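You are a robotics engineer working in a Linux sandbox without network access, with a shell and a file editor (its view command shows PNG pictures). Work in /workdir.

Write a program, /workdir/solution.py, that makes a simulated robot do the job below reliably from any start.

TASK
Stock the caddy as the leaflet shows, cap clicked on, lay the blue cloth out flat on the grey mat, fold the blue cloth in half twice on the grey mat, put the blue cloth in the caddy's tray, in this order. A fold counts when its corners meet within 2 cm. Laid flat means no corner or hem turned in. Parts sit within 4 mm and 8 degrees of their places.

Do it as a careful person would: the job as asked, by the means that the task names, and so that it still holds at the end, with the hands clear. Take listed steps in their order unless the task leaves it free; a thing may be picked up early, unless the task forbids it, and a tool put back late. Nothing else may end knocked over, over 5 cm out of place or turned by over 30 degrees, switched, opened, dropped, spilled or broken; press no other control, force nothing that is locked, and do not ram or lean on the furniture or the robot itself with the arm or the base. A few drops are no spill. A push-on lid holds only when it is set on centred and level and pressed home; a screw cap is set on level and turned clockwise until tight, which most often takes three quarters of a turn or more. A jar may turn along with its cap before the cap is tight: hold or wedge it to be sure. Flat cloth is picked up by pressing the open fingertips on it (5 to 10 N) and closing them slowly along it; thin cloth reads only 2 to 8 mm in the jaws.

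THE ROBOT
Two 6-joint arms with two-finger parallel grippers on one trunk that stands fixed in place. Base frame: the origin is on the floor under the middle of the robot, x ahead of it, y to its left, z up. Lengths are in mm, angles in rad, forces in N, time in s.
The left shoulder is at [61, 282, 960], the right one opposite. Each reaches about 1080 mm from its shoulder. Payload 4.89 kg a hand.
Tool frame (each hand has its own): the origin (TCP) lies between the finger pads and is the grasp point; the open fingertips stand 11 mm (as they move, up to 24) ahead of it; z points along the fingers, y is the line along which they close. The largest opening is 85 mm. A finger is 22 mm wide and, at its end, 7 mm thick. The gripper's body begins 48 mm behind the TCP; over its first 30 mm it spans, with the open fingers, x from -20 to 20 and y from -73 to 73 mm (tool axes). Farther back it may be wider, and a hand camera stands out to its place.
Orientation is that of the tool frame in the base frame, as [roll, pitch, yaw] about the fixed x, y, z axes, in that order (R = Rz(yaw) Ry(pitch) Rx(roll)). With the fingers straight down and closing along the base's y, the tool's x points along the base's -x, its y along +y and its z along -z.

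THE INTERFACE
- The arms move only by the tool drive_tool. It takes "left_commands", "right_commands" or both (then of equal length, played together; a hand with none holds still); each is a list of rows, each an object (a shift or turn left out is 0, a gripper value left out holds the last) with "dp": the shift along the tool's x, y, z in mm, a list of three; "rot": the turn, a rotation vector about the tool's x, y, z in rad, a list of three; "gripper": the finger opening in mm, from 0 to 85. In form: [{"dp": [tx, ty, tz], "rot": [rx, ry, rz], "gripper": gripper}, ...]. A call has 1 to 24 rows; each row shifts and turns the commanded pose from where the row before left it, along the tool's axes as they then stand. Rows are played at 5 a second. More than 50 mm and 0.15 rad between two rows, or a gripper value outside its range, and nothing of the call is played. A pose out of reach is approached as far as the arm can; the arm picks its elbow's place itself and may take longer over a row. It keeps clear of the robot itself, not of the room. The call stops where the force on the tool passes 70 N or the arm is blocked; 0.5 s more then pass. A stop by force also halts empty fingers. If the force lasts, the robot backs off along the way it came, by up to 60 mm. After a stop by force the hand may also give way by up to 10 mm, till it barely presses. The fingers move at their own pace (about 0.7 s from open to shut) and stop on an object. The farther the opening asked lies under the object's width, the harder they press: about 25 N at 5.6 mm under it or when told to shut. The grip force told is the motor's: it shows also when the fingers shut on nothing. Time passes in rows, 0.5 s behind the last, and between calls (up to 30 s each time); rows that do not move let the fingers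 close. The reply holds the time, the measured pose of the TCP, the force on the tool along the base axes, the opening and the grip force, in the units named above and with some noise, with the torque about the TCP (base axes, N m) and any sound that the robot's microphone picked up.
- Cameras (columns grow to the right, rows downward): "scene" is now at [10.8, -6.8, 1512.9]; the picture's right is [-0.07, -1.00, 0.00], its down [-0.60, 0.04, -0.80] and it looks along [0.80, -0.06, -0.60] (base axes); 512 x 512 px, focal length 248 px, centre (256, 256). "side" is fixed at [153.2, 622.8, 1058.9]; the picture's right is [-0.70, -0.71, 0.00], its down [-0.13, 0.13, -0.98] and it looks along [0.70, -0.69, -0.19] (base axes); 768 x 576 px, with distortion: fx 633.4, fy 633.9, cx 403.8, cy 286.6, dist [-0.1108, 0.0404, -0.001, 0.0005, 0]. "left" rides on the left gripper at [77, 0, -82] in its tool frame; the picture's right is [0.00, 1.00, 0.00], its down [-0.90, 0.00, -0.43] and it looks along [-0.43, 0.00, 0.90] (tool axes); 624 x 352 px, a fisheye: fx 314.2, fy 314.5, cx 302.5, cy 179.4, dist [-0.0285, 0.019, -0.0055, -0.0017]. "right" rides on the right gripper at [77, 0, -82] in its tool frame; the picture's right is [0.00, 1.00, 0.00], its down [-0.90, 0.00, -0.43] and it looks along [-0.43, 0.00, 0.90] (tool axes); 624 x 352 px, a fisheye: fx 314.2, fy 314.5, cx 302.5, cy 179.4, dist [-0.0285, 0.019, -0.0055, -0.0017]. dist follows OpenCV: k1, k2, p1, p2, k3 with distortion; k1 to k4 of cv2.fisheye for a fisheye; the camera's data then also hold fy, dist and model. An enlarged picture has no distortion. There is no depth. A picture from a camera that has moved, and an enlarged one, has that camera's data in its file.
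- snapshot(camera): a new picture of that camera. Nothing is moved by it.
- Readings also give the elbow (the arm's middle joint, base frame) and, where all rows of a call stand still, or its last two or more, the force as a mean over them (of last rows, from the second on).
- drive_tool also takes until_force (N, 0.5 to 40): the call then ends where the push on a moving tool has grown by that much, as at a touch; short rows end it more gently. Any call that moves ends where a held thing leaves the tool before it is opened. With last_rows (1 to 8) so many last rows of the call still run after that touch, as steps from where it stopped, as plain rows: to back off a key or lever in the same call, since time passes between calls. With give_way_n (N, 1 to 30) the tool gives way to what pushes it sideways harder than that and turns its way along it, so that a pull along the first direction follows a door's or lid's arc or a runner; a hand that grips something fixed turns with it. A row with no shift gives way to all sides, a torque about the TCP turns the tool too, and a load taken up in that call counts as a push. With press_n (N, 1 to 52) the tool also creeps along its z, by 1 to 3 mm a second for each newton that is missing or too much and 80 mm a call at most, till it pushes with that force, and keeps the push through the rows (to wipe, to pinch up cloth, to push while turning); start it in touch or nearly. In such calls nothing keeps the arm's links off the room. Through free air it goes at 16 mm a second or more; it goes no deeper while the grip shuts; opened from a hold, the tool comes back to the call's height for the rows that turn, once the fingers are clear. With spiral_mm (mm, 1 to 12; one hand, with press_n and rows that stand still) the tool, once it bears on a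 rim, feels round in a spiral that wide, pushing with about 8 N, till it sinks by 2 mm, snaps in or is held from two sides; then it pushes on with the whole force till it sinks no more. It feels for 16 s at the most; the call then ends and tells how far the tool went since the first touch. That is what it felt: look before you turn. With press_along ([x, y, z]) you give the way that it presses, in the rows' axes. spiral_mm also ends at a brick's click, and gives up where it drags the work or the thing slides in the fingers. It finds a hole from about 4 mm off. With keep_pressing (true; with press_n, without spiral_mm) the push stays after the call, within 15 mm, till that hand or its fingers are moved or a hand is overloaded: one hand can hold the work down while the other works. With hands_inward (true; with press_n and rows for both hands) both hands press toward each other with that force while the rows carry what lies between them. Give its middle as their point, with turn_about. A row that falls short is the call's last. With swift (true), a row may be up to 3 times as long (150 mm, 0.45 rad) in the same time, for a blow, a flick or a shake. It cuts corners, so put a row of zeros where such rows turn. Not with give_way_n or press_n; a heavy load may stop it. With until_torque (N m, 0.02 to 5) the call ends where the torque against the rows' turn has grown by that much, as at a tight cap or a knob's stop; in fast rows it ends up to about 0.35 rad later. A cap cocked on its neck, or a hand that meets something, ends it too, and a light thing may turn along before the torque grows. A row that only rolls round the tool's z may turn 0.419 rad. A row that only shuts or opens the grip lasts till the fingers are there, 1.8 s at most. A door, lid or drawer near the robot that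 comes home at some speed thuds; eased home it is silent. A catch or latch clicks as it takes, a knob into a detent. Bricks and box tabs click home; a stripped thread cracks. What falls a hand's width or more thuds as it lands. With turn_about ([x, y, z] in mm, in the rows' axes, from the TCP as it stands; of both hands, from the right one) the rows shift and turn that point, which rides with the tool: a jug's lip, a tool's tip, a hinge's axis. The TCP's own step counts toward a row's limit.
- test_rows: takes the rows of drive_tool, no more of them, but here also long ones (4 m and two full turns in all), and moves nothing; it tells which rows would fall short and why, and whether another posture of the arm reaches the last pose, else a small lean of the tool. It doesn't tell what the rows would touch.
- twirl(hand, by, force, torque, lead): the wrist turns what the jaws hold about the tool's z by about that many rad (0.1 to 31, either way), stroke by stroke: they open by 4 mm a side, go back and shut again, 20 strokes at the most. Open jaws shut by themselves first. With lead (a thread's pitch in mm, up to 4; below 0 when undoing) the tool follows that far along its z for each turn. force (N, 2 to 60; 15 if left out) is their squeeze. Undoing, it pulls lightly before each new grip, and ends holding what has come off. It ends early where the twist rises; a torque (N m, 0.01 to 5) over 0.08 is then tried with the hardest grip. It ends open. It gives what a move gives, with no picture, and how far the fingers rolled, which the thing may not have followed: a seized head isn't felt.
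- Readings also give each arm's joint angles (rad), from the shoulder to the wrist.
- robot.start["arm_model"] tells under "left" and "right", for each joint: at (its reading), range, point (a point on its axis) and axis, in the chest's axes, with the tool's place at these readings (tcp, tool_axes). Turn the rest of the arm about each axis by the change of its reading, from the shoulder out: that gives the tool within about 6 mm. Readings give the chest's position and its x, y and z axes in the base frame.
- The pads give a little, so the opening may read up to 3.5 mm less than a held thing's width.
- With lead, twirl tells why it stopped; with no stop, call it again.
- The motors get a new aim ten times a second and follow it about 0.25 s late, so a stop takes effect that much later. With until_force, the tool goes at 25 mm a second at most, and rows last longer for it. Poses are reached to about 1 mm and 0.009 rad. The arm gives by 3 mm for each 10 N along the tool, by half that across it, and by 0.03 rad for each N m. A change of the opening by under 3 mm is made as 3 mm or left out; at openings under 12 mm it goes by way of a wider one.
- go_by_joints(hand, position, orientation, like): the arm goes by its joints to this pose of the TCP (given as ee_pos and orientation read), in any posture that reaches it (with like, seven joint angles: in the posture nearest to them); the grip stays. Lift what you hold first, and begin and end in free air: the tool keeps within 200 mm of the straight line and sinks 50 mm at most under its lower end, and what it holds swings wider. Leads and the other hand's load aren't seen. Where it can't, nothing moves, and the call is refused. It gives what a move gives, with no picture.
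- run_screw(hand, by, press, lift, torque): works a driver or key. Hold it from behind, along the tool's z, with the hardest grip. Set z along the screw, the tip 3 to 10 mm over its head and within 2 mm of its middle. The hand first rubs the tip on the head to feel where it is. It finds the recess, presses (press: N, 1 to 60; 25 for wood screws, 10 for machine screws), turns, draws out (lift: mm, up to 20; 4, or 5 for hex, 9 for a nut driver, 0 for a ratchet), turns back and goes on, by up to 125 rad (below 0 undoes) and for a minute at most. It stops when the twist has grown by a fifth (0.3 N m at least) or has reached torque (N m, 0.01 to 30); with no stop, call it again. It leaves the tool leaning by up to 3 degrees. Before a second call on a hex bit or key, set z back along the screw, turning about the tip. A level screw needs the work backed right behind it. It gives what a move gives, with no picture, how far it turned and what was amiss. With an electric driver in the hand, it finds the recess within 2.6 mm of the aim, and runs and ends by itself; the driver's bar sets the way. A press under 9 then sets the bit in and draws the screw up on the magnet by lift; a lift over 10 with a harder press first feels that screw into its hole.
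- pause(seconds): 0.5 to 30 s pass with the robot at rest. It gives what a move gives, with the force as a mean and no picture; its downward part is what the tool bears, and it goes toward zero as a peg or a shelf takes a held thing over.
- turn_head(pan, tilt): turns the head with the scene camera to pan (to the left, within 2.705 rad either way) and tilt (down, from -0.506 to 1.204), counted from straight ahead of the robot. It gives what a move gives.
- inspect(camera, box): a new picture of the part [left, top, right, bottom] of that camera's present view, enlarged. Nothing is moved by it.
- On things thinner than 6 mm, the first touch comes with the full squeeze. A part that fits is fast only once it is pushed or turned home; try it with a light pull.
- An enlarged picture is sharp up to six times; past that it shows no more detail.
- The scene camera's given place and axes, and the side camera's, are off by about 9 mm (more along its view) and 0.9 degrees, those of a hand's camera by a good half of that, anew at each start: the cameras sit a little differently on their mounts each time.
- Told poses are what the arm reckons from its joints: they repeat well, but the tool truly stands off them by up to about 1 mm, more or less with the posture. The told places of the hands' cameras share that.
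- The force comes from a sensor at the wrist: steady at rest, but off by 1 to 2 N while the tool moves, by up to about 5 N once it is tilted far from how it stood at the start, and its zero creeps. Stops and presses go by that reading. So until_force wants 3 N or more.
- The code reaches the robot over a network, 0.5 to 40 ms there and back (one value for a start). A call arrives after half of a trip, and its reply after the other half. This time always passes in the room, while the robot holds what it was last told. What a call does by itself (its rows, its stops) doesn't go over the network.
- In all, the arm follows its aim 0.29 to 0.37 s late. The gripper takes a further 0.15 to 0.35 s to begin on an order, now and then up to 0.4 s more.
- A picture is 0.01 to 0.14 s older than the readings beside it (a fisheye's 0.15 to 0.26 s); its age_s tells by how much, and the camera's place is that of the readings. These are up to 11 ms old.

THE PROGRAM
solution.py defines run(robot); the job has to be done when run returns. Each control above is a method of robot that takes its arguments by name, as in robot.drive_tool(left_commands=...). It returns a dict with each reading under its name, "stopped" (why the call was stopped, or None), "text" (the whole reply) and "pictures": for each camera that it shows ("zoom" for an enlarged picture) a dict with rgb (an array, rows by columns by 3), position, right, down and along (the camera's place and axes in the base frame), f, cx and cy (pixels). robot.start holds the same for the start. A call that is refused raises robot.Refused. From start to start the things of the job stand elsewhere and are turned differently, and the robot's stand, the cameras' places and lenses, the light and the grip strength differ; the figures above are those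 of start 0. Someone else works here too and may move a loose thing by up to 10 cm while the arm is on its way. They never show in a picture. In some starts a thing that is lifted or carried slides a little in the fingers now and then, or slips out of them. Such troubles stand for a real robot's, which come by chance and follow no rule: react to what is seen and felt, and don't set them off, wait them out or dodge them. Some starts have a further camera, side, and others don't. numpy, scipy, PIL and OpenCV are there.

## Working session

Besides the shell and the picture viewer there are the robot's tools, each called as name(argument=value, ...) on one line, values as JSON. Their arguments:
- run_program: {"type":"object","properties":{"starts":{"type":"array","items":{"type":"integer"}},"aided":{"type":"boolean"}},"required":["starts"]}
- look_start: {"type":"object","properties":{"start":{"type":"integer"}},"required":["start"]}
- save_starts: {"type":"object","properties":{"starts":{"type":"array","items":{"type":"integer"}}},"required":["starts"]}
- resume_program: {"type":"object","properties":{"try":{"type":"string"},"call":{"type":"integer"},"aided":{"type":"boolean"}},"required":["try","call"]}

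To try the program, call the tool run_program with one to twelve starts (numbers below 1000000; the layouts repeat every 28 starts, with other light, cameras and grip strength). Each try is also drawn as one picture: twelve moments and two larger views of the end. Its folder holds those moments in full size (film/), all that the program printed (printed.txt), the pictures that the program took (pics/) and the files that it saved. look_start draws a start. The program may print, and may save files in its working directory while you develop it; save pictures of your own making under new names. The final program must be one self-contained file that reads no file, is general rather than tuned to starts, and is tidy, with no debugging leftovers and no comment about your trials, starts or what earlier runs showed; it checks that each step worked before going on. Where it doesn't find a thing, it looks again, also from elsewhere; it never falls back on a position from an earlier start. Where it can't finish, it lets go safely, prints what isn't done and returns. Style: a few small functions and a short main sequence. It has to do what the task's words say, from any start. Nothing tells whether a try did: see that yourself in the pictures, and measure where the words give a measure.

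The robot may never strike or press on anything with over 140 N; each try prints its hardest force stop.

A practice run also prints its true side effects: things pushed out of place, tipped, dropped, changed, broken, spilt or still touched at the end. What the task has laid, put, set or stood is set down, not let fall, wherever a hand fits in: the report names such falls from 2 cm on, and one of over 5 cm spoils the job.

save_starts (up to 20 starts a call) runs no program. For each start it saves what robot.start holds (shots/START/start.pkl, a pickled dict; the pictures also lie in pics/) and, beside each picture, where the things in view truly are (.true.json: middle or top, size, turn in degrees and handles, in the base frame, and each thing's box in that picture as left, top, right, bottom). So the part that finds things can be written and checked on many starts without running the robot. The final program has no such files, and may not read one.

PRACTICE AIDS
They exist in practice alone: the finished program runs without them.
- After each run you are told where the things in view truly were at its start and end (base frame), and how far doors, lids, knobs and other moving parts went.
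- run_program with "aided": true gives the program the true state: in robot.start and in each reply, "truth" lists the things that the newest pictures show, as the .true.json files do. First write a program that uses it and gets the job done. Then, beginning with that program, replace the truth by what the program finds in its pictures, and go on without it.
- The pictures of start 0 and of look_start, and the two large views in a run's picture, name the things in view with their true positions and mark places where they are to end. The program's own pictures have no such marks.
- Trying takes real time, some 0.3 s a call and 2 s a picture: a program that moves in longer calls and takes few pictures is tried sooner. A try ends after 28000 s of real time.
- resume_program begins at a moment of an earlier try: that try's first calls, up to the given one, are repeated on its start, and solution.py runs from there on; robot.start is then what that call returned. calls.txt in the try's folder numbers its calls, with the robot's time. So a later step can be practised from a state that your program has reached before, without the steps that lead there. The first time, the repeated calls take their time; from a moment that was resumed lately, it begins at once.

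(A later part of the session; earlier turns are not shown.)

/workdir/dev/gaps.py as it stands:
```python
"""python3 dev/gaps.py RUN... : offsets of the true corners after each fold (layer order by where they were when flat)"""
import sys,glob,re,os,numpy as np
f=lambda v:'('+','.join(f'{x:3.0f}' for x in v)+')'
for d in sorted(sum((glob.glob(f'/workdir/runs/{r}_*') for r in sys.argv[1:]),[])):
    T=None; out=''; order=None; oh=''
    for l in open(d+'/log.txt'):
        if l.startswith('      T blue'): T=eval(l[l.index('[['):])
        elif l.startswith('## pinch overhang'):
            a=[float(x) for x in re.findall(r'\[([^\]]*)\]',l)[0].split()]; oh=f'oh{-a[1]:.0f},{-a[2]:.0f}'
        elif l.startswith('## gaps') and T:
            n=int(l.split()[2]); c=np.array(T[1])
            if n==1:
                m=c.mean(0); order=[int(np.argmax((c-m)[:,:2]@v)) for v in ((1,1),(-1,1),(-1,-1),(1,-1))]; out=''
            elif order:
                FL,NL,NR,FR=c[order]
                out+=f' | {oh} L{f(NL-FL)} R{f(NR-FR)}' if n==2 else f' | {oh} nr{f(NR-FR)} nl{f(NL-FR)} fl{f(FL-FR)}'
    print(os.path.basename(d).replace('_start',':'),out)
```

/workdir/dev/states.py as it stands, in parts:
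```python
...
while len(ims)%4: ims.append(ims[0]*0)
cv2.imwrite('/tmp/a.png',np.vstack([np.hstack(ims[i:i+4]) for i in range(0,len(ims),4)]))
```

run_program(starts=[1014,1025,1029,1035,1030,1031,1032,1033,1034,1036,1037,1038], aided=true)

```text
start 1014: the program ran to its end; ended at 836 s after 434 calls; force stops 0; side effects: none; picture: runs/102_start1014/film.png
truly, at the start (base frame, mm): screen cleaner middle [945.0, 303.0, 786.0], turned -123.0 degrees; dust blower middle [941.0, 228.0, 796.0], turned -82.0 degrees; lens brush middle [830.0, 167.0, 787.0], turned -58.0 degrees; swab tube middle [824.0, 351.0, 781.0], turned -59.0 degrees; sprayer cap middle [848.0, 224.0, 753.0], turned -79.0 degrees; blue cloth middle [756.0, 256.0, 757.0], its own corners [[801.0, 354.0, 741.0], [755.0, 279.0, 741.0], [644.0, 172.0, 741.0], [820.0, 243.0, 741.0]], 21% lying open; grey mat top [825.0, -50.0, 740.0], turned -90.0 degrees; caddy's tray top [775.0, -372.0, 744.0], turned -90.0 degrees; screen care caddy middle [800.0, -372.0, 753.0], turned -90.0 degrees
truly, at the end (base frame, mm): screen cleaner middle [907.0, -291.0, 790.0], turned -123.0 degrees; dust blower middle [908.0, -354.0, 800.0], turned -80.0 degrees; lens brush middle [909.0, -409.0, 791.0], turned -57.0 degrees; swab tube middle [908.0, -459.0, 785.0], turned -58.0 degrees; sprayer cap middle [907.0, -291.0, 829.0], turned -76.0 degrees; blue cloth middle [772.0, -381.0, 748.0], its own corners [[843.0, -312.0, 745.0], [842.0, -313.0, 756.0], [840.0, -308.0, 746.0], [838.0, -307.0, 745.0]], 26% lying open; grey mat top [825.0, -50.0, 740.0], turned -90.0 degrees; caddy's tray top [775.0, -372.0, 744.0], turned -90.0 degrees; screen care caddy middle [800.0, -373.0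, 753.0], turned -90.0 degrees

start 1025: the program ran to its end; ended at 833 s after 437 calls; force stops 0; side effects: none; picture: runs/102_start1025/film.png
truly, at the start (base frame, mm): screen cleaner middle [840.0, 335.0, 786.0], turned -57.0 degrees; dust blower middle [1006.0, 187.0, 796.0], turned -88.0 degrees; lens brush middle [917.0, 214.0, 787.0], turned -105.0 degrees; swab tube middle [864.0, 236.0, 781.0], turned -101.0 degrees; sprayer cap middle [919.0, 164.0, 753.0], turned -65.0 degrees; blue cloth middle [756.0, 256.0, 757.0], its own corners [[801.0, 354.0, 741.0], [755.0, 279.0, 741.0], [644.0, 172.0, 741.0], [820.0, 243.0, 741.0]], 21% lying open; grey mat top [825.0, -50.0, 740.0], turned -90.0 degrees; caddy's tray top [775.0, -372.0, 744.0], turned -90.0 degrees; screen care caddy middle [800.0, -372.0, 753.0], turned -90.0 degrees
truly, at the end (base frame, mm): screen cleaner middle [908.0, -290.0, 790.0], turned -57.0 degrees; dust blower middle [909.0, -353.0, 800.0], turned -88.0 degrees; lens brush middle [909.0, -409.0, 791.0], turned -100.0 degrees; swab tube middle [909.0, -459.0, 785.0], turned -101.0 degrees; sprayer cap middle [908.0, -290.0, 829.0], turned -65.0 degrees; blue cloth middle [772.0, -372.0, 748.0], its own corners [[844.0, -303.0, 745.0], [843.0, -304.0, 753.0], [844.0, -300.0, 748.0], [840.0, -298.0, 747.0]], 25% lying open; grey mat top [825.0, -50.0, 740.0], turned -90.0 degrees; caddy's tray top [775.0, -372.0, 744.0], turned -90.0 degrees; screen care caddy middle [800.0, -372.0, 753.0], turned -90.0 degrees

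start 1029: the program ran to its end; ended at 827 s after 434 calls; force stops 0; side effects: none; picture: runs/102_start1029/film.png
truly, at the start (base frame, mm): screen cleaner middle [865.0, 265.0, 786.0], turned -121.0 degrees; dust blower middle [964.0, 250.0, 796.0], turned -74.0 degrees; lens brush middle [921.0, 162.0, 787.0], turned -79.0 degrees; swab tube middle [950.0, 346.0, 781.0], turned -96.0 degrees; sprayer cap middle [880.0, 183.0, 753.0], turned -98.0 degrees; blue cloth middle [756.0, 256.0, 757.0], its own corners [[801.0, 354.0, 741.0], [755.0, 279.0, 741.0], [644.0, 172.0, 741.0], [820.0, 243.0, 741.0]], 21% lying open; grey mat top [825.0, -50.0, 740.0], turned -90.0 degrees; caddy's tray top [775.0, -372.0, 744.0], turned -90.0 degrees; screen care caddy middle [800.0, -372.0, 753.0], turned -90.0 degrees
truly, at the end (base frame, mm): screen cleaner middle [908.0, -290.0, 790.0], turned -124.0 degrees; dust blower middle [908.0, -353.0, 800.0], turned -74.0 degrees; lens brush middle [909.0, -408.0, 791.0], turned -79.0 degrees; swab tube middle [909.0, -459.0, 785.0], turned -96.0 degrees; sprayer cap middle [908.0, -290.0, 829.0], turned -99.0 degrees; blue cloth middle [773.0, -372.0, 748.0], its own corners [[842.0, -301.0, 745.0], [840.0, -302.0, 754.0], [839.0, -295.0, 748.0], [836.0, -294.0, 747.0]], 26% lying open; grey mat top [825.0, -50.0, 740.0], turned -90.0 degrees; caddy's tray top [775.0, -372.0, 744.0], turned -90.0 degrees; screen care caddy middle [800.0, -372.0, 753.0], turned -90.0 degrees

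start 1035: the program ran to its end; ended at 858 s after 450 calls; force stops 0; side effects: none; picture: runs/102_start1035/film.png
truly, at the start (base frame, mm): screen cleaner middle [833.0, 202.0, 786.0], turned -88.0 degrees; dust blower middle [902.0, 281.0, 796.0], turned -96.0 degrees; lens brush middle [956.0, 180.0, 787.0], turned -123.0 degrees; swab tube middle [836.0, 261.0, 781.0], turned -74.0 degrees; sprayer cap middle [885.0, 198.0, 753.0], turned -108.0 degrees; blue cloth middle [756.0, 257.0, 757.0], its own corners [[800.0, 354.0, 741.0], [754.0, 279.0, 741.0], [644.0, 172.0, 741.0], [820.0, 243.0, 741.0]], 21% lying open; grey mat top [825.0, -50.0, 740.0], turned -90.0 degrees; caddy's tray top [775.0, -372.0, 744.0], turned -90.0 degrees
truly, at the end (base frame, mm): screen cleaner middle [911.0, -289.0, 790.0], turned -88.0 degrees; dust blower middle [910.0, -352.0, 800.0], turned -111.0 degrees; lens brush middle [911.0, -408.0, 791.0], turned -123.0 degrees; swab tube middle [910.0, -459.0, 785.0], turned -74.0 degrees; sprayer cap middle [911.0, -289.0, 829.0], turned -108.0 degrees; blue cloth middle [774.0, -376.0, 748.0], its own corners [[849.0, -306.0, 749.0], [842.0, -302.0, 749.0], [843.0, -300.0, 747.0], [841.0, -308.0, 745.0]], 26% lying open; grey mat top [825.0, -50.0, 740.0], turned -90.0 degrees; caddy's tray top [776.0, -372.0, 744.0], turned -90.0 degrees; screen care caddy middle [801.0, -372.0, 753.0], turned -90.0 degrees

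start 1030: the program ran to its end; ended at 834 s after 435 calls; force stops 0; side effects: none; picture: runs/102_start1030/film.png
truly, at the start (base frame, mm): screen cleaner middle [1030.0, 191.0, 786.0], turned -51.0 degrees; dust blower middle [931.0, 260.0, 796.0], turned -96.0 degrees; lens brush middle [831.0, 207.0, 787.0], turned -124.0 degrees; swab tube middle [914.0, 354.0, 781.0], turned -109.0 degrees; sprayer cap middle [952.0, 182.0, 753.0], turned -122.0 degrees; blue cloth middle [756.0, 256.0, 757.0], its own corners [[801.0, 354.0, 741.0], [755.0, 279.0, 741.0], [644.0, 172.0, 741.0], [820.0, 243.0, 741.0]], 21% lying open; grey mat top [825.0, -50.0, 740.0], turned -90.0 degrees; caddy's tray top [775.0, -372.0, 744.0], turned -90.0 degrees; screen care caddy middle [800.0, -372.0, 753.0], turned -90.0 degrees
truly, at the end (base frame, mm): screen cleaner middle [908.0, -291.0, 790.0], turned -52.0 degrees; dust blower middle [908.0, -353.0, 800.0], turned -96.0 degrees; lens brush middle [907.0, -409.0, 791.0], turned -124.0 degrees; swab tube middle [907.0, -458.0, 785.0], turned -109.0 degrees; sprayer cap middle [908.0, -291.0, 829.0], turned -121.0 degrees; blue cloth middle [773.0, -376.0, 748.0], its own corners [[846.0, -311.0, 745.0], [844.0, -309.0, 757.0], [843.0, -303.0, 746.0], [844.0, -305.0, 745.0]], 26% lying open; grey mat top [825.0, -50.0, 740.0], turned -90.0 degrees; caddy's tray top [774.0, -372.0, 744.0], turned -90.0 degrees; screen care caddy middle [799.0, -372.0, 753.0], turned -90.0 degrees

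start 1031: the program ran to its end; ended at 832 s after 433 calls; force stops 0; side effects: none; picture: runs/102_start1031/film.png
truly, at the start (base frame, mm): screen cleaner middle [908.0, 287.0, 786.0], turned -112.0 degrees; dust blower middle [1001.0, 167.0, 796.0], turned -100.0 degrees; lens brush middle [924.0, 210.0, 787.0], turned -84.0 degrees; swab tube middle [981.0, 360.0, 781.0], turned -69.0 degrees; sprayer cap middle [836.0, 222.0, 753.0], turned -82.0 degrees; blue cloth middle [756.0, 256.0, 757.0], its own corners [[801.0, 354.0, 741.0], [755.0, 279.0, 741.0], [644.0, 172.0, 741.0], [820.0, 243.0, 741.0]], 21% lying open; grey mat top [825.0, -50.0, 740.0], turned -90.0 degrees; caddy's tray top [775.0, -372.0, 744.0], turned -90.0 degrees; screen care caddy middle [800.0, -372.0, 753.0], turned -90.0 degrees
truly, at the end (base frame, mm): screen cleaner middle [909.0, -290.0, 790.0], turned -111.0 degrees; dust blower middle [909.0, -352.0, 800.0], turned -100.0 degrees; lens brush middle [908.0, -409.0, 791.0], turned -84.0 degrees; swab tube middle [908.0, -459.0, 785.0], turned -69.0 degrees; sprayer cap middle [909.0, -290.0, 829.0], turned -80.0 degrees; blue cloth middle [772.0, -373.0, 748.0], its own corners [[840.0, -301.0, 745.0], [840.0, -302.0, 754.0], [839.0, -296.0, 750.0], [836.0, -296.0, 745.0]], 26% lying open; grey mat top [825.0, -50.0, 740.0], turned -90.0 degrees; caddy's tray top [775.0, -372.0, 744.0], turned -90.0 degrees; screen care caddy middle [800.0, -372.0, 753.0], turned -90.0 degrees

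start 1032: the program ran to its end; ended at 825 s after 436 calls; force stops 0; side effects: none; picture: runs/102_start1032/film.png
truly, at the start (base frame, mm): screen cleaner middle [972.0, 298.0, 786.0], turned -62.0 degrees; dust blower middle [905.0, 245.0, 796.0], turned -85.0 degrees; lens brush middle [935.0, 174.0, 787.0], turned -92.0 degrees; swab tube middle [859.0, 341.0, 781.0], turned -66.0 degrees; sprayer cap middle [835.0, 171.0, 753.0], turned -85.0 degrees; blue cloth middle [756.0, 256.0, 757.0], its own corners [[801.0, 354.0, 741.0], [755.0, 279.0, 741.0], [644.0, 172.0, 741.0], [820.0, 243.0, 741.0]], 21% lying open; grey mat top [825.0, -50.0, 740.0], turned -90.0 degrees; caddy's tray top [775.0, -372.0, 744.0], turned -90.0 degrees
truly, at the end (base frame, mm): screen cleaner middle [910.0, -290.0, 790.0], turned -62.0 degrees; dust blower middle [909.0, -353.0, 800.0], turned -84.0 degrees; lens brush middle [910.0, -408.0, 791.0], turned -92.0 degrees; swab tube middle [909.0, -459.0, 785.0], turned -67.0 degrees; sprayer cap middle [910.0, -290.0, 829.0], turned -69.0 degrees; blue cloth middle [774.0, -375.0, 748.0], its own corners [[844.0, -304.0, 745.0], [844.0, -306.0, 753.0], [843.0, -300.0, 750.0], [839.0, -299.0, 745.0]], 26% lying open; grey mat top [825.0, -50.0, 740.0], turned -90.0 degrees; caddy's tray top [775.0, -372.0, 744.0], turned -90.0 degrees; screen care caddy middle [800.0, -372.0, 753.0], turned -90.0 degrees

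start 1033: the program ran to its end; ended at 823 s after 431 calls; force stops 0; side effects: none; picture: runs/102_start1033/film.png
truly, at the start (base frame, mm): screen cleaner middle [905.0, 289.0, 786.0], turned -92.0 degrees; dust blower middle [1005.0, 171.0, 796.0], turned -91.0 degrees; lens brush middle [828.0, 180.0, 787.0], turned -81.0 degrees; swab tube middle [854.0, 394.0, 781.0], turned -104.0 degrees; sprayer cap middle [943.0, 205.0, 753.0], turned -68.0 degrees; blue cloth middle [756.0, 256.0, 757.0], its own corners [[801.0, 354.0, 741.0], [755.0, 279.0, 741.0], [644.0, 172.0, 741.0], [820.0, 243.0, 741.0]], 21% lying open; grey mat top [825.0, -50.0, 740.0], turned -90.0 degrees; caddy's tray top [775.0, -372.0, 744.0], turned -90.0 degrees; screen care caddy middle [800.0, -372.0, 753.0], turned -90.0 degrees
truly, at the end (base frame, mm): screen cleaner middle [909.0, -290.0, 790.0], turned -92.0 degrees; dust blower middle [909.0, -353.0, 800.0], turned -91.0 degrees; lens brush middle [909.0, -410.0, 791.0], turned -81.0 degrees; swab tube middle [909.0, -459.0, 785.0], turned -103.0 degrees; sprayer cap middle [909.0, -290.0, 829.0], turned -67.0 degrees; blue cloth middle [773.0, -372.0, 748.0], its own corners [[842.0, -301.0, 745.0], [841.0, -302.0, 754.0], [839.0, -295.0, 747.0], [837.0, -297.0, 746.0]], 26% lying open; grey mat top [825.0, -50.0, 740.0], turned -90.0 degrees; caddy's tray top [775.0, -372.0, 744.0], turned -90.0 degrees; screen care caddy middle [800.0, -372.0, 753.0], turned -90.0 degrees

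start 1034: the program ran to its end; ended at 829 s after 445 calls; force stops 0; side effects: none; picture: runs/102_start1034/film.png
truly, at the start (base frame, mm): screen cleaner middle [932.0, 308.0, 786.0], turned -115.0 degrees; dust blower middle [863.0, 282.0, 796.0], turned -110.0 degrees; lens brush middle [935.0, 169.0, 787.0], turned -102.0 degrees; swab tube middle [917.0, 367.0, 781.0], turned -75.0 degrees; sprayer cap middle [828.0, 169.0, 753.0], turned -108.0 degrees; blue cloth middle [756.0, 256.0, 757.0], its own corners [[801.0, 354.0, 741.0], [755.0, 279.0, 741.0], [644.0, 172.0, 741.0], [820.0, 243.0, 741.0]], 21% lying open; grey mat top [825.0, -50.0, 740.0], turned -90.0 degrees; caddy's tray top [775.0, -372.0, 744.0], turned -90.0 degrees; screen care caddy middle [800.0, -372.0, 753.0], turned -90.0 degrees
truly, at the end (base frame, mm): screen cleaner middle [907.0, -289.0, 790.0], turned -116.0 degrees; dust blower middle [908.0, -352.0, 800.0], turned -109.0 degrees; lens brush middle [908.0, -408.0, 791.0], turned -102.0 degrees; swab tube middle [908.0, -459.0, 785.0], turned -75.0 degrees; sprayer cap middle [907.0, -289.0, 829.0], turned -108.0 degrees; blue cloth middle [772.0, -377.0, 748.0], its own corners [[842.0, -305.0, 745.0], [839.0, -305.0, 753.0], [839.0, -300.0, 751.0], [835.0, -300.0, 749.0]], 26% lying open; grey mat top [825.0, -50.0, 740.0], turned -90.0 degrees; caddy's tray top [774.0, -372.0, 744.0], turned -90.0 degrees; screen care caddy middle [799.0, -372.0, 753.0], turned -90.0 degrees

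start 1036: the program ran to its end; ended at 919 s after 485 calls; force stops 0; side effects: none; picture: runs/102_start1036/film.png
truly, at the start (base frame, mm): screen cleaner middle [870.0, 331.0, 786.0], turned -112.0 degrees; dust blower middle [939.0, 270.0, 796.0], turned -98.0 degrees; lens brush middle [836.0, 212.0, 787.0], turned -99.0 degrees; swab tube middle [947.0, 328.0, 781.0], turned -90.0 degrees; sprayer cap middle [975.0, 194.0, 753.0], turned -81.0 degrees; blue cloth middle [756.0, 256.0, 757.0], its own corners [[801.0, 354.0, 741.0], [755.0, 279.0, 741.0], [644.0, 172.0, 741.0], [820.0, 243.0, 741.0]], 21% lying open; grey mat top [825.0, -50.0, 740.0], turned -90.0 degrees; caddy's tray top [775.0, -372.0, 744.0], turned -90.0 degrees; screen care caddy middle [800.0, -372.0, 753.0], turned -90.0 degrees
truly, at the end (base frame, mm): screen cleaner middle [908.0, -290.0, 790.0], turned -112.0 degrees; dust blower middle [909.0, -354.0, 800.0], turned -77.0 degrees; lens brush middle [908.0, -409.0, 791.0], turned -100.0 degrees; swab tube middle [909.0, -458.0, 785.0], turned -90.0 degrees; sprayer cap middle [908.0, -290.0, 829.0], turned -80.0 degrees; blue cloth middle [771.0, -372.0, 748.0], its own corners [[842.0, -302.0, 745.0], [840.0, -304.0, 758.0], [840.0, -297.0, 752.0], [827.0, -308.0, 750.0]], 26% lying open; grey mat top [825.0, -50.0, 740.0], turned -90.0 degrees; caddy's tray top [775.0, -372.0, 744.0], turned -90.0 degrees; screen care caddy middle [800.0, -372.0, 753.0], turned -90.0 degrees

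start 1037: the program ran to its end; ended at 816 s after 440 calls; force stops 0; side effects: none; picture: runs/102_start1037/film.png
truly, at the start (base frame, mm): screen cleaner middle [1001.0, 185.0, 786.0], turned -68.0 degrees; dust blower middle [864.0, 264.0, 796.0], turned -91.0 degrees; lens brush middle [948.0, 209.0, 787.0], turned -77.0 degrees; swab tube middle [855.0, 364.0, 781.0], turned -53.0 degrees; sprayer cap middle [856.0, 199.0, 753.0], turned -101.0 degrees; blue cloth middle [756.0, 256.0, 757.0], its own corners [[801.0, 354.0, 741.0], [755.0, 279.0, 741.0], [644.0, 172.0, 741.0], [820.0, 243.0, 741.0]], 21% lying open; grey mat top [825.0, -50.0, 740.0], turned -90.0 degrees; caddy's tray top [775.0, -372.0, 744.0], turned -90.0 degrees; screen care caddy middle [800.0, -372.0, 753.0], turned -90.0 degrees
truly, at the end (base frame, mm): screen cleaner middle [909.0, -290.0, 790.0], turned -68.0 degrees; dust blower middle [910.0, -353.0, 800.0], turned -92.0 degrees; lens brush middle [909.0, -410.0, 791.0], turned -78.0 degrees; swab tube middle [908.0, -459.0, 785.0], turned -52.0 degrees; sprayer cap middle [909.0, -290.0, 829.0], turned -116.0 degrees; blue cloth middle [773.0, -372.0, 748.0], its own corners [[841.0, -300.0, 745.0], [839.0, -301.0, 753.0], [838.0, -294.0, 750.0], [837.0, -294.0, 747.0]], 26% lying open; grey mat top [825.0, -50.0, 740.0], turned -90.0 degrees; caddy's tray top [775.0, -372.0, 744.0], turned -90.0 degrees; screen care caddy middle [800.0, -372.0, 753.0], turned -90.0 degrees

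start 1038: the program ran to its end; ended at 810 s after 422 calls; force stops 0; side effects: none; picture: runs/102_start1038/film.png
truly, at the start (base frame, mm): screen cleaner middle [837.0, 355.0, 786.0], turned -72.0 degrees; dust blower middle [867.0, 267.0, 796.0], turned -64.0 degrees; lens brush middle [825.0, 197.0, 787.0], turned -100.0 degrees; swab tube middle [951.0, 243.0, 781.0], turned -56.0 degrees; sprayer cap middle [921.0, 175.0, 753.0], turned -79.0 degrees; blue cloth middle [756.0, 256.0, 757.0], its own corners [[801.0, 354.0, 741.0], [755.0, 279.0, 741.0], [644.0, 172.0, 741.0], [820.0, 243.0, 741.0]], 21% lying open; grey mat top [825.0, -50.0, 740.0], turned -90.0 degrees; caddy's tray top [775.0, -372.0, 744.0], turned -90.0 degrees
truly, at the end (base frame, mm): screen cleaner middle [908.0, -291.0, 790.0], turned -72.0 degrees; dust blower middle [908.0, -352.0, 800.0], turned -63.0 degrees; lens brush middle [908.0, -409.0, 791.0], turned -100.0 degrees; swab tube middle [908.0, -459.0, 785.0], turned -56.0 degrees; sprayer cap middle [908.0, -291.0, 829.0], turned -78.0 degrees; blue cloth middle [772.0, -378.0, 748.0], its own corners [[839.0, -305.0, 745.0], [837.0, -306.0, 755.0], [837.0, -298.0, 750.0], [833.0, -298.0, 749.0]], 26% lying open; grey mat top [825.0, -50.0, 740.0], turned -90.0 degrees; caddy's tray top [775.0, -372.0, 744.0], turned -90.0 degrees; screen care caddy middle [800.0, -372.0, 753.0], turned -90.0 degrees
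```

```bash
cd /workdir; python3 dev/sum.py 102; python3 dev/gaps.py 102; grep -c "" /dev/null; for d in runs/102_*; do cat $d/printed.txt; done
```

```text
1014 rounds 2 slips 0 1:4/1.0 2:5/13 4:4/16 4:6/13 tilt [0, 0, 0, 0, 0]
1025 rounds 2 slips 0 1:3/0.99 2:4/6 4:4/11 4:5/9 tilt [0, 0, 0, 0, 0]
1029 rounds 2 slips 0 1:4/1.0 2:4/11 4:5/15 4:5/11 tilt [0, 0, 0, 0, 0]
1030 rounds 2 slips 0 1:5/0.99 2:5/14 4:6/12 4:6/13 tilt [0, 0, 0, 0, 0]
1031 rounds 2 slips 0 1:4/0.99 2:5/6 4:5/13 4:6/12 tilt [0, 0, 0, 0, 0]
1032 rounds 2 slips 0 1:4/1.0 2:4/5 4:4/13 4:5/12 tilt [0, 0, 0, 0, 0]
1033 rounds 2 slips 0 1:4/1.0 2:5/13 4:4/18 4:5/10 tilt [0, 0, 0, 0, 0]
1034 rounds 2 slips 0 1:5/1.0 2:5/7 4:3/12 4:5/9 tilt [0, 0, 0, 0, 0]
1035 rounds 3 slips 0 1:3/1.0 2:5/8 4:5/12 4:6/9 tilt [0, 0, 0, 0, 0]
1036 rounds 2 slips 0 1:8/1.0 1:5/1.0 2:5/20 4:4/18 4:5/17 tilt [0, 0, 0, 0, 0]
1037 rounds 2 slips 0 1:5/1.0 2:4/6 4:5/13 4:5/9 tilt [0, 0, 0, 0, 0]
1038 rounds 2 slips 0 1:4/0.99 2:4/7 4:4/12 4:6/11 tilt [0, 0, 0, 0, 0]
102:1014  | oh28,21 L( -2, -2,  5) R( -3,  2, 13) | oh18,27 nr( -4,  3, 10) nl(  7,  0, 12) fl(  4,  4, 15) | oh14,23 nr( -2,  5,-10) nl( -4,  6,-11) fl(  1,  1,-11)
102:1025  | oh22,25 L( -2, -2,  4) R(  4, -1,  5) | oh22,25 nr(  1,  4,  4) nl(  9, -1,  5) fl(  8,  2,  8) | oh12,19 nr(  1,  4, -5) nl( -3,  6, -6) fl(  1,  1, -8)
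102:1029  | oh23,27 L( -2, -2,  4) R(  3, -4, 10) | oh22,27 nr(  3,  5,  5) nl( 13, -2,  4) fl( 13,  0,  8) | oh13,18 nr( -1,  7, -6) nl( -4,  8, -7) fl(  2,  1, -9)
102:1030  | oh23,27 L(  2, -3,  1) R( -5,  3, 13) | oh19,25 nr( -3,  5,  9) nl(  7,  1,  9) fl(  6,  0, 10) | oh14,21 nr( -1,  6,-11) nl(  0,  4,-12) fl(  2, -2,-12)
102:1031  | oh26,26 L( -1, -4,  2) R(  4, -4,  3) | oh23,29 nr(  3,  4,  2) nl( 12, -3,  3) fl( 12, -1,  5) | oh13,19 nr( -1,  6, -4) nl( -4,  6, -9) fl(  0,  1, -9)
102:1032  | oh24,24 L( -1, -5,  2) R(  4, -2,  3) | oh19,24 nr(  4,  4,  2) nl( 11, -1,  4) fl( 11,  0,  6) | oh13,20 nr( -1,  6, -3) nl( -5,  7, -8) fl(  0,  2, -8)
102:1033  | oh26,25 L( -2, -3,  3) R( -3, -3, 12) | oh19,28 nr(  2,  2,  8) nl( 13,  0,  9) fl( 13,  1, 13) | oh14,18 nr( -2,  7, -7) nl( -4,  5, -8) fl(  1,  1, -9)
102:1034  | oh25,25 L( -2, -4,  6) R(  4, -2,  2) | oh20,27 nr(  2,  3,  1) nl( 10, -2,  0) fl( 11,  1,  5) | oh14,20 nr(  0,  5, -2) nl( -4,  5, -4) fl(  3,  0, -8)
102:1035  | oh21,20 L(  5,  2,  6) R(  3,  2,  7) | oh16,19 nr( -1,  0,  2) nl(  9, -1,  0) fl(  3, -5,  9) | oh16,20 nr( -7,  4,  0) nl( -6,  6, -2) fl( -8, -2, -4)
102:1036  | oh26,24 L(-12,-12, 10) R(  3, -3,  2) | oh17,22 nr(  3,  3,  2) nl(  0,-12,  3) fl( 12,  0,  8) | oh16,18 nr(  0,  7, -6) nl(-13, -4, -8) fl(  2,  2,-13)
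102:1037  | oh24,23 L( -1, -3,  3) R(  5, -3,  2) | oh19,27 nr(  3,  5,  1) nl( 12,  1,  4) fl( 10,  3,  6) | oh12,20 nr( -1,  7, -3) nl( -2,  7, -6) fl(  2,  1, -8)
102:1038  | oh27,23 L( -2, -6,  4) R(  4, -3,  4) | oh20,26 nr(  3,  4,  3) nl( 10,  0,  2) fl(  9,  3,  7) | oh14,20 nr(  0,  8, -5) nl( -4,  8, -6) fl(  2,  1,-10)
0
```

```bash
cd /workdir; grep -n "## gaps\|## state\|T blue" runs/102_start1036/log.txt | sed -n '1,200p' | grep -B1 "## gaps\|## state" | cut -c1-190; grep -n "camera=right box" runs/102_start1036/log.txt | tail -12; ls runs/102_start1036/pics | grep png | tail -45 | tr '\n' ' '
```

```text
498:## state 0.227 [123.61 106.12 250.26 150.16] [29.37  7.69 15.27 24.72]
--
533:      T blue cloth [[752.0, 22.0, 742.0], [[589.0, 153.0, 734.0], [630.0, -128.0, 751.0], [912.0, -105.0, 742.0], [848.0, 140.0, 741.0]], 0.93, 758.0]
538:## state 0.940 [295.24 289.45 280.25 287.7 ] [34.83  4.23  8.37 11.05]
--
596:      T blue cloth [[791.0, -24.0, 741.0], [[939.0, 125.0, 741.0], [937.0, -168.0, 741.0], [643.0, -172.0, 747.0], [647.0, 115.0, 741.0]], 1.0, 752.0]
602:## gaps 1 1.001 [294.6  294.92 296.12 296.42] [2.61 8.17 1.83 3.73]
--
614:      T blue cloth [[791.0, -24.0, 741.0], [[939.0, 125.0, 741.0], [937.0, -168.0, 741.0], [643.0, -172.0, 747.0], [645.0, 119.0, 741.0]], 1.0, 748.0]
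621:## gaps 1 1.006 [295.46 296.   295.63 296.28] [2.03 4.79 1.66 3.72]
--
655:      T blue cloth [[818.0, -28.0, 742.0], [[890.0, 120.0, 741.0], [886.0, -174.0, 741.0], [889.0, -177.0, 743.0], [878.0, 108.0, 751.0]], 0.52, 751.0]
662:## gaps 2 1.035 [298.04 151.09 302.03 150.47] [1.44 3.03 4.61 2.44]
--
697:      T blue cloth [[820.0, -37.0, 745.0], [[893.0, 36.0, 749.0], [881.0, 36.0, 741.0], [884.0, 39.0, 743.0], [881.0, 24.0, 744.0]], 0.26, 761.0]
703:## gaps 4 1.070 [150.83 153.33 153.51 152.75] [1.94 2.89 2.71 1.23]
--
747:      T blue cloth [[771.0, -372.0, 748.0], [[842.0, -302.0, 745.0], [840.0, -304.0, 758.0], [840.0, -297.0, 752.0], [827.0, -308.0, 750.0]], 0.26, 762.0]
752:## gaps 4 1.069 [155.05 148.67 154.26 151.89] [3.78 2.64 3.88 3.29]
456:281 None inspe camera=right box=[175, 53, 418, 259]
502:309 None inspe camera=right box=[198, 10, 426, 193]
544:333 None inspe camera=right box=[206, 62, 410, 252]
563:347 None inspe camera=right box=[201, 71, 400, 242]
601:373 None inspe camera=right box=[174, 5, 426, 232]
620:389 None inspe camera=right box=[173, 5, 426, 233]
628:395 None inspe camera=right box=[200, 73, 399, 243]
661:419 None inspe camera=right box=[164, 0, 435, 237]
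669:425 None inspe camera=right box=[175, 30, 426, 268]
702:449 None inspe camera=right box=[143, 0, 455, 255]
711:455 None inspe camera=right box=[203, 65, 402, 237]
751:480 None inspe camera=right box=[141, 0, 454, 254]
298_zoom.png 300_left.png 301_zoom.png 320_zoom.png 323_right.png 324_zoom.png 332_right.png 336_right.png 337_right.png 347_zoom.png 348_zoom.png 349_zoom.png 352_zoom.png 353_zoom.png 374_zoom.png 375_zoom.png 378_zoom.png 379_zoom.png 390_zoom.png 393_zoom.png 394_zoom.png 404_zoom.png 422_zoom.png 426_zoom.png 438_zoom.png 441_zoom.png 444_zoom.png 445_zoom.png 455_zoom.png 470_zoom.png 472_zoom.png 475_zoom.png 476_zoom.png 487_zoom.png 501_zoom.png 503_zoom.png 504_zoom.png 508_zoom.png 517_zoom.png 525_right.png 534_zoom.png 536_zoom.png 537_zoom.png 538_zoom.png 539_zoom.png 
```

```bash
cd /workdir; python3 - <<'PY'
import cv2,numpy as np
ims=[]
for n in (422,438,470,501,534):
    im=cv2.imread(f'runs/102_start1036/pics/{n}_zoom.png'); s=520/max(im.shape[:2]); im=cv2.resize(im,None,fx=s,fy=s,interpolation=cv2.INTER_AREA)
    c=np.zeros((520,520,3),np.uint8); c[:im.shape[0],:im.shape[1]]=im; cv2.putText(c,str(n),(5,15),0,0.5,(0,255,255),1); ims.append(c)
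ims.append(ims[0]*0)
cv2.imwrite('/tmp/a.png',np.vstack([np.hstack(ims[:3]),np.hstack(ims[3:])]))
PY
sed -n 620,660p runs/102_start1036/log.txt | cut -c1-200
```

```text
389 None inspe camera=right box=[173, 5, 426, 233]
## gaps 1 1.006 [295.46 296.   295.63 296.28] [2.03 4.79 1.66 3.72]
390 735.8 drive right=10 r[601.1, -478.7, 1101.1] F[0.1, 0.5, 1.1] w85.2 g0.0
391 None inspe camera=scene box=[184, 240, 323, 325]
## pinch overhang [330.36  34.54  30.88 326.8 ] [295.82 296.14 295.92 295.07]
392 740.8 drive left=16 right=16 l[691.2, 89.1, 833.3] F[-1.2, -0.2, 0.7] w70.5 g0.0 r[688.0, -138.5, 833.3] F[-0.5, 0.2, 0.7] w70.5 g0.0
393 741.6 drive left=1 right=1 l[691.2, 89.1, 833.3] F[-1.0, 0.0, 0.6] w70.5 g0.1 r[688.1, -138.5, 833.4] F[-0.2, 0.4, 0.8] w70.5 g0.0
394 None inspe camera=left box=[200, 71, 400, 242]
395 None inspe camera=right box=[200, 73, 399, 243]
396 743.9 drive left=4 right=4 l[691.1, 89.1, 808.5] F[-1.3, 0.4, 0.2] w0.0 g18.4 r[686.4, -137.1, 808.1] F[0.1, 0.3, 0.3] w0.0 g20.4
397 745.2 drive left=3 right=3 l[691.1, 89.1, 808.5] F[-1.7, 0.3, 0.2] w0.0 g18.5 r[686.4, -137.2, 809.1] F[-0.2, 0.0, 0.2] w0.0 g20.2
398 746.6 drive left=4 right=4 l[690.9, 89.0, 770.6] F[-1.3, 0.0, 0.5] w0.0 g19.3 r[687.4, -137.0, 770.4] F[-0.2, 0.1, 1.5] w0.0 g20.3
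399 749.1 drive left=9 right=9 press_n=4 l[691.0, 88.8, 765.6] F[-2.2, 0.5, 3.3] w0.0 g18.8 r[686.8, -137.1, 765.3] F[-0.6, 0.5, 1.7] w0.0 g20.1
      T blue cloth [[791.0, -24.0, 741.0], [[939.0, 125.0, 741.0], [937.0, -168.0, 741.0], [643.0, -172.0, 748.0], [645.0, 119.0, 741.0]], 1.0, 748.0]
400 751.0 drive left=6 right=6 press_n=4 l[636.2, 78.6, 765.7] F[0.2, 0.4, 4.3] w0.0 g18.8 r[635.3, -147.0, 765.1] F[0.9, 0.5, 3.7] w0.0 g20.1
      T blue cloth [[738.0, -32.0, 741.0], [[887.0, 118.0, 741.0], [886.0, -175.0, 741.0], [592.0, -182.0, 734.0], [598.0, 107.0, 727.0]], 0.98, 744.0]
401 752.3 drive left=3 right=3 l[635.5, 78.8, 808.5] F[-1.8, -0.6, 0.1] w0.0 g18.8 r[634.8, -147.3, 808.8] F[-0.3, 0.1, 0.2] w0.0 g20.4
      T blue cloth [[738.0, -32.0, 741.0], [[886.0, 118.0, 741.0], [886.0, -175.0, 741.0], [592.0, -182.0, 734.0], [598.0, 107.0, 726.0]], 0.98, 745.0]
402 753.5 drive left=3 right=3 l[635.6, 78.9, 890.0] F[-1.5, 0.4, 0.2] w0.0 g18.6 r[634.4, -147.2, 890.5] F[-0.7, -0.3, 0.7] w0.0 g19.7
403 757.2 drive left=15 l[602.1, 480.6, 1100.1] F[-1.4, 0.2, -0.3] w0.0 g18.7
404 760.9 drive right=15 r[600.9, -479.7, 1100.5] F[-0.6, 0.0, 0.5] w0.0 g19.7
405 None inspe camera=scene box=[183, 245, 329, 337]
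## pinch overhang [276.6  -25.65 -24.05 275.73] [302.34 294.79 299.83 296.81]
406 766.3 drive left=23 right=23 l[573.6, 94.9, 747.8] F[-1.1, -2.1, -0.3] w68.4 g0.1 r[572.1, -165.3, 747.5] F[-4.9, 0.3, 0.3] w68.4 g0.1
407 767.6 drive left=3 right=3 l[572.5, 94.7, 747.9] F[-1.0, -2.4, -0.1] w68.4 g0.1 r[572.1, -165.3, 747.6] F[-4.8, 0.3, 0.1] w68.4 g0.1
408 769.5 drive left=6 right=6 l[600.9, 94.7, 747.7] F[-0.4, -2.2, -0.6] w68.4 g0.0 r[600.6, -163.9, 748.1] F[-5.4, 0.2, -0.4] w68.4 g0.0
409 770.7 drive left=3 right=3 l[600.7, 94.5, 748.8] F[-0.9, -2.2, -0.7] w68.4 g0.0 r[600.5, -163.9, 748.1] F[-5.7, 0.1, -0.2] w68.4 g0.1
410 773.4 drive left=10 right=10 l[583.6, 93.8, 750.8] F[-0.1, -1.9, -0.8] w1.5 g25.9 r[583.5, -164.8, 750.0] F[-4.1, 0.4, -0.1] w2.1 g25.5
      T blue cloth [[736.0, -32.0, 741.0], [[885.0, 118.0, 741.0], [884.0, -175.0, 741.0], [590.0, -183.0, 748.0], [596.0, 106.0, 746.0]], 1.0, 749.0]
## pinch {'left': (1.5, 25.9), 'right': (2.1, 25.5)}
411 778.9 drive left=24 right=24 l[801.4, 98.9, 849.1] F[-1.3, -0.7, -0.1] w1.5 g25.8 r[799.4, -160.6, 851.2] F[-0.7, -0.3, 1.7] w2.1 g25.7
      T blue cloth [[798.0, -30.0, 761.0], [[885.0, 118.0, 741.0], [884.0, -175.0, 741.0], [800.0, -179.0, 844.0], [801.0, 111.0, 836.0]], 0.52, 844.0]
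412 781.6 drive left=10 right=10 l[865.5, 100.3, 770.6] F[-1.9, -0.7, 5.2] w1.5 g26.2 r[865.5, -159.7, 771.2] F[-1.0, 0.6, 3.5] w2.1 g25.6
      T blue cloth [[816.0, -29.0, 743.0], [[889.0, 120.0, 741.0], [885.0, -174.0, 741.0], [866.0, -178.0, 764.0], [865.0, 113.0, 757.0]], 0.51, 765.0]
413 783.8 drive left=8 right=8 l[889.6, 100.9, 765.7] F[-0.7, 0.4, -0.3] w48.3 g0.0 r[889.0, -159.0, 767.5] F[-0.9, 0.0, 0.9] w48.9 g0.0
      T blue cloth [[818.0, -28.0, 742.0], [[890.0, 120.0, 741.0], [886.0, -174.0, 741.0], [889.0, -177.0, 743.0], [878.0, 108.0, 751.0]], 0.52, 751.0]
414 785.1 drive left=3 right=3 l[889.5, 100.3, 810.6] F[-0.9, -0.3, -1.0] w48.3 g0.1 r[889.4, -159.2, 812.7] F[-0.6, -0.1, 0.1] w48.9 g0.1
415 786.4 drive left=3 right=3 l[888.4, 100.6, 890.7] F[-0.9, -0.1, 0.2] w48.3 g0.1 r[888.5, -159.1, 891.9] F[-0.4, 0.5, 0.5] w48.9 g0.0
416 789.9 drive left=14 l[601.2, 481.2, 1099.4] F[-0.8, -0.6, -0.4] w48.3 g0.1
417 793.8 drive right=16 r[751.1, -29.4, 1118.1] F[-0.3, 0.1, -0.2] w85.2 g0.1
418 794.7 drive right=1 r[751.0, -29.8, 1117.9] F[-0.5, -0.2, 0.5] w85.2 g0.0
```

View /tmp/a.png

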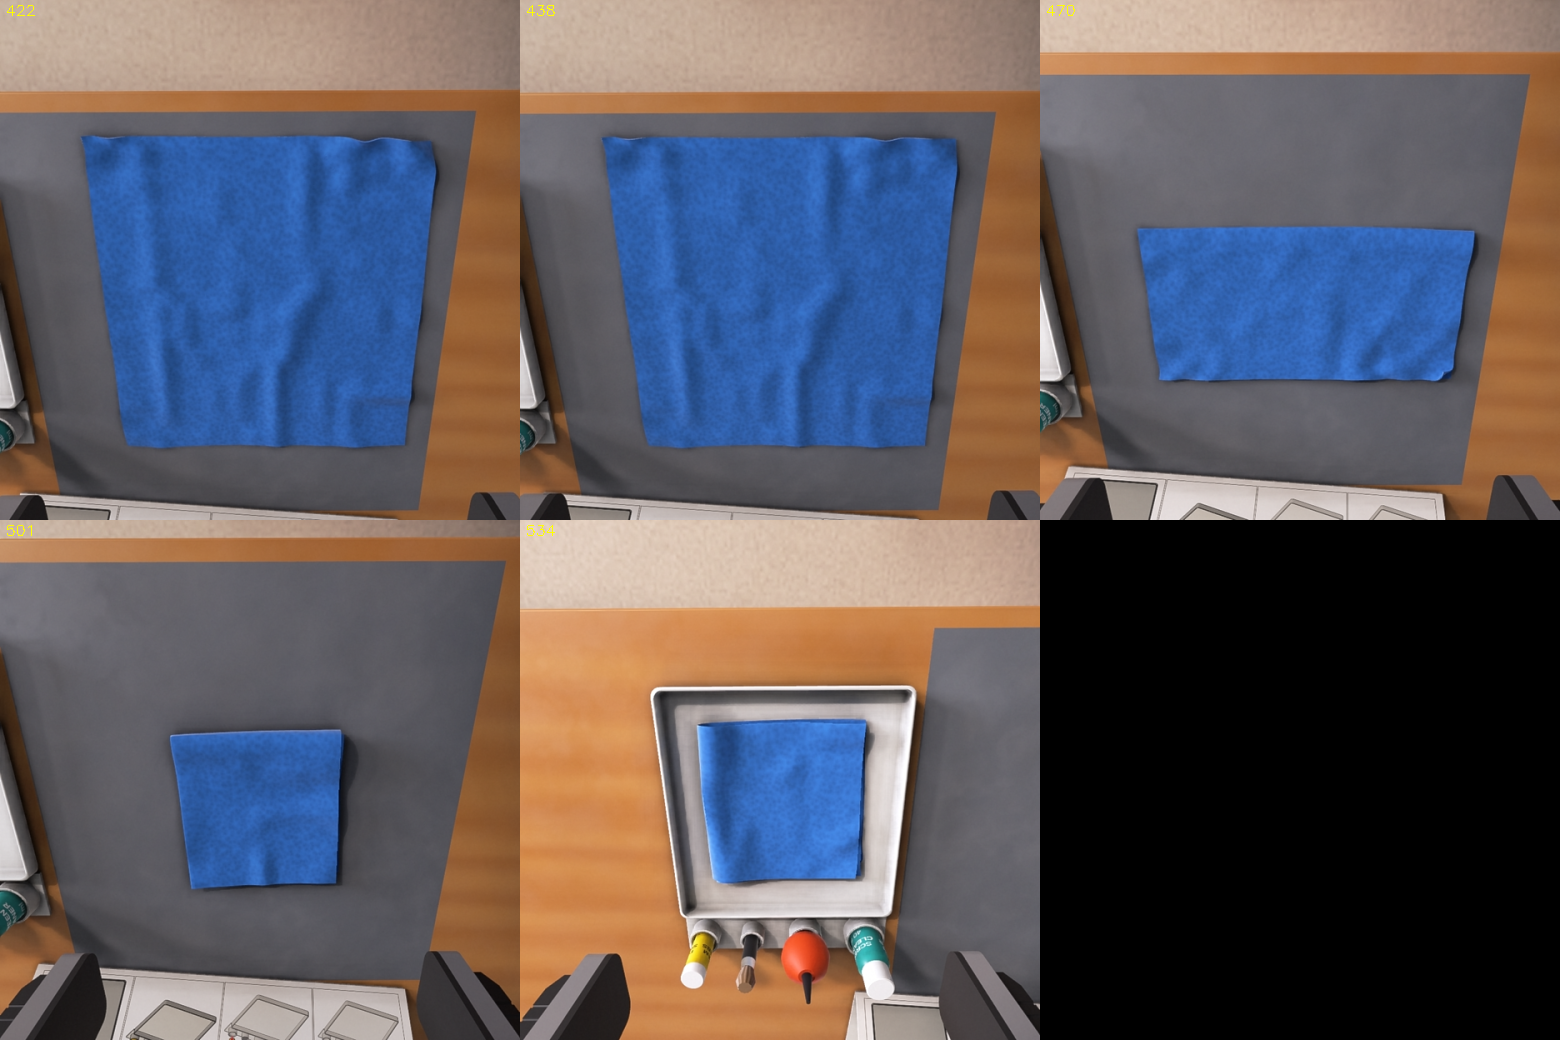

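```bash
cd /workdir; for r in 080 081 082 083 084 085 086 087 088 089 090 091 093; do ls -d runs/${r}_* >/dev/null 2>&1 && { echo "== $r"; python3 dev/sum.py $r 2>/dev/null | cut -c1-170; }; done
```

```text
== 080
112 rounds 3 slips 1 1:4/0.98 2:6/6 4:5/9 4:9/10 tilt [0, 0, 0, 0, 0]
113 rounds 2 slips 0 1:5/0.98 2:4/10 4:6/12 4:5/18 tilt [0, 0, 0, 0, 0]
114 rounds 2 slips 0 1:4/1.0 2:6/6 4:4/12 4:5/12 tilt [0, 0, 0, 0, 0]
115 rounds 3 slips 0 1:5/1.0 2:6/24 4:3/9 4:4/8 tilt [0, 0, 0, 0, 0]
116 rounds 2 slips 0 1:4/1.0 2:4/9 4:5/11 4:6/13 tilt [0, 0, 0, 0, 0]
117 rounds 2 slips 1 1:4/0.98 2:4/10 4:3/8 4:6/12 tilt [0, 0, 0, 0, 0]
118 rounds 2 slips 0 1:4/0.99 2:4/12 4:4/14 4:5/15 tilt [0, 0, 0, 0, 0]
119 rounds 2 slips 0 1:4/0.99 2:5/13 4:6/16 4:5/17 tilt [0, 0, 0, 0, 0]
120 rounds 2 slips 1 1:3/0.98 2:4/11 4:4/10 4:6/15 tilt [0, 0, 0, 0, 0]
121 rounds 0 slips 0 tilt []
122 rounds 3 slips 0 1:3/1.0 2:6/6 4:5/7 4:5/9 tilt [0, 0, 0, 0, 0]
123 rounds 2 slips 0 1:4/0.99 2:5/9 4:5/11 4:6/15 tilt [0, 0, 0, 0, 0]
== 087
121 rounds 3 slips 1 1:4/0.99 2:6/8 4:5/13 4:4/9 tilt [0, 0, 0, 0, 0]
230 rounds 2 slips 0 1:4/0.99 2:5/14 4:4/15 4:6/13 tilt [0, 0, 0, 0, 0]
231 rounds 2 slips 0 1:5/0.98 2:5/8 4:5/8 4:5/9 tilt [0, 0, 0, 0, 0]
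234 rounds 2 slips 0 1:5/0.99 2:5/9 4:4/13 4:6/10 tilt [0, 0, 0, 0, 0]
237 rounds 2 slips 0 1:4/0.99 2:4/7 4:4/10 4:5/11 tilt [0, 0, 0, 0, 0]
248 rounds 2 slips 0 1:4/1.0 2:4/14 4:5/15 4:5/13 tilt [0, 0, 0, 0, 0]
266 rounds 2 slips 0 1:3/0.99 2:4/10 4:4/13 4:5/12 tilt [0, 0, 0, 0, 0]
276 rounds 4 slips 0 1:4/1.0 2:5/6 4:5/10 4:4/9 tilt [0, 0, 0, 0, 0]
282 rounds 2 slips 0 1:4/1.0 2:4/7 4:3/11 4:5/9 tilt [0, 0, 0, 0, 0]
285 rounds 2 slips 0 1:4/0.98 2:5/9 4:5/13 4:5/12 tilt [0, 0, 0, 0, 0]
296 rounds 2 slips 0 1:4/1.0 2:4/5 4:4/8 4:5/9 tilt [0, 0, 0, 0, 0]
298 rounds 2 slips 0 1:4/0.98 2:5/17 4:3/10 4:9/13 tilt [0, 0, 0, 0, 0]
== 088
104 rounds 2 slips 1 1:4/0.99 2:5/9 4:4/10 4:4/10 tilt [0, 0, 0, 0, 0]
106 rounds 0 slips 0 tilt [0, 0, 0]
111 rounds 2 slips 1 1:4/0.99 2:5/6 4:4/10 4:5/12 tilt [0, 0, 0, 0, 0]
115 rounds 0 slips 1 tilt [0, 0, 0]
120 rounds 6 slips 0 1:4/1.0 2:4/13 4:8/14 1:3/1.0 2:4/11 4:6/13 4:4/10 tilt [0, 0, 0, 0, 0]
266 rounds 2 slips 0 1:4/0.99 2:4/10 4:4/11 4:5/13 tilt [0, 0, 0, 0, 0]
400 rounds 0 slips 0 tilt [0, 0, 0, 82]
401 rounds 2 slips 0 1:4/0.99 2:4/6 4:4/13 4:5/9 tilt [0, 0, 0, 0, 0]
402 rounds 2 slips 0 1:4/0.98 2:4/6 4:4/9 4:6/12 tilt [0, 0, 0, 0, 0]
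403 rounds 2 slips 1 1:4/1.0 2:4/9 4:4/11 4:5/12 tilt [0, 0, 0, 0, 0]
404 rounds 0 slips 2 tilt [0, 0, 0, 0, 47]
405 rounds 2 slips 0 1:4/0.99 2:4/8 4:4/8 4:5/14 tilt [0, 0, 0, 0, 0]
== 089
106 rounds 3 slips 0 1:10/0.99 1:9/1.0 1:4/1.0 2:4/5 4:4/12 4:6/9 tilt [0, 0, 0, 0, 0]
115 rounds 2 slips 0 1:5/0.99 2:4/6 4:4/9 4:5/10 tilt [0, 0, 0, 0, 0]
120 rounds 4 slips 0 1:4/1.0 2:5/9 4:4/11 4:5/10 tilt [0, 0, 0, 0, 0]
266 rounds 2 slips 0 1:4/0.98 2:4/9 4:4/12 4:5/11 tilt [0, 0, 0, 0, 0]
400 rounds 3 slips 0 1:4/0.99 2:7/10 4:6/10 4:4/9 tilt [0, 0, 0, 0, 0]
404 rounds 0 slips 0 tilt [0, 0, 0, 0]
406 rounds 2 slips 0 1:5/0.99 2:5/8 4:4/10 4:6/14 tilt [0, 0, 0, 0, 0]
407 rounds 2 slips 0 1:4/0.99 2:4/6 4:3/10 4:4/9 tilt [0, 0, 0, 0, 0]
408 rounds 2 slips 0 1:4/1.0 2:5/7 4:4/9 4:6/17 tilt [0, 0, 0, 0, 0]
409 rounds 18 slips 1 tilt [0, 0, 0, 0, 0]
410 rounds 0 slips 1 tilt [0, 0, 0, 0]
411 rounds 31 slips 0 1:4/0.99 2:4/8 4:4/11 1:11/0.99 1:10/0.99 1:9/1.0 1:3/0.99 1:4/1.0 2:6/10 4:15/17 tilt [0, 0, 0, 0, 0]
== 090
409 rounds 2 slips 0 1:5/0.98 2:6/9 4:5/15 4:5/15 tilt []
== 091
407 rounds 6 slips 0 1:4/0.99 2:5/6 4:4/14 4:7/11 tilt []
== 093
1014 rounds 2 slips 0 1:6/1.0 2:5/11 4:3/8 4:5/20 tilt [0, 0, 0, 0, 0]
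1020 rounds 2 slips 0 1:4/1.0 2:5/14 4:4/13 4:5/12 tilt [0, 0, 0, 0, 0]
1021 rounds 2 slips 0 1:4/0.98 2:5/5 4:4/11 4:6/12 tilt [0, 0, 0, 0, 0]
1022 rounds 2 slips 0 1:5/0.99 2:5/6 4:5/6 4:8/11 tilt [0, 0, 0, 0, 0]
1023 rounds 2 slips 0 1:4/0.98 2:5/5 4:4/11 4:6/12 tilt [0, 0, 0, 0, 0]
1024 rounds 2 slips 0 1:4/1.0 2:5/14 4:4/10 4:5/13 tilt [0, 0, 0, 0, 0]
1025 rounds 2 slips 0 1:3/0.98 2:5/7 4:4/12 4:5/19 tilt [0, 0, 0, 0, 0]
1026 rounds 2 slips 0 1:3/0.99 2:4/4 4:4/9 4:5/12 tilt [0, 0, 0, 0, 0]
1027 rounds 2 slips 0 1:4/0.99 2:4/7 4:4/12 4:6/9 tilt [0, 0, 0, 0, 0]
1028 rounds 2 slips 0 1:4/1.0 2:4/15 4:4/11 4:6/13 tilt [0, 0, 0, 0, 0]
1029 rounds 2 slips 1 1:4/0.99 2:4/10 4:5/10 4:5/19 tilt [0, 0, 0, 0, 0]
1035 rounds 11 slips 0 1:11/0.99 1:10/0.99 1:9/1.0 1:4/1.0 2:5/14 4:8/21 4:17/31 1:6/0.99 2:5/13 4:9/29 4:11/23 tilt [0, 0, 0, 0, 0]
```

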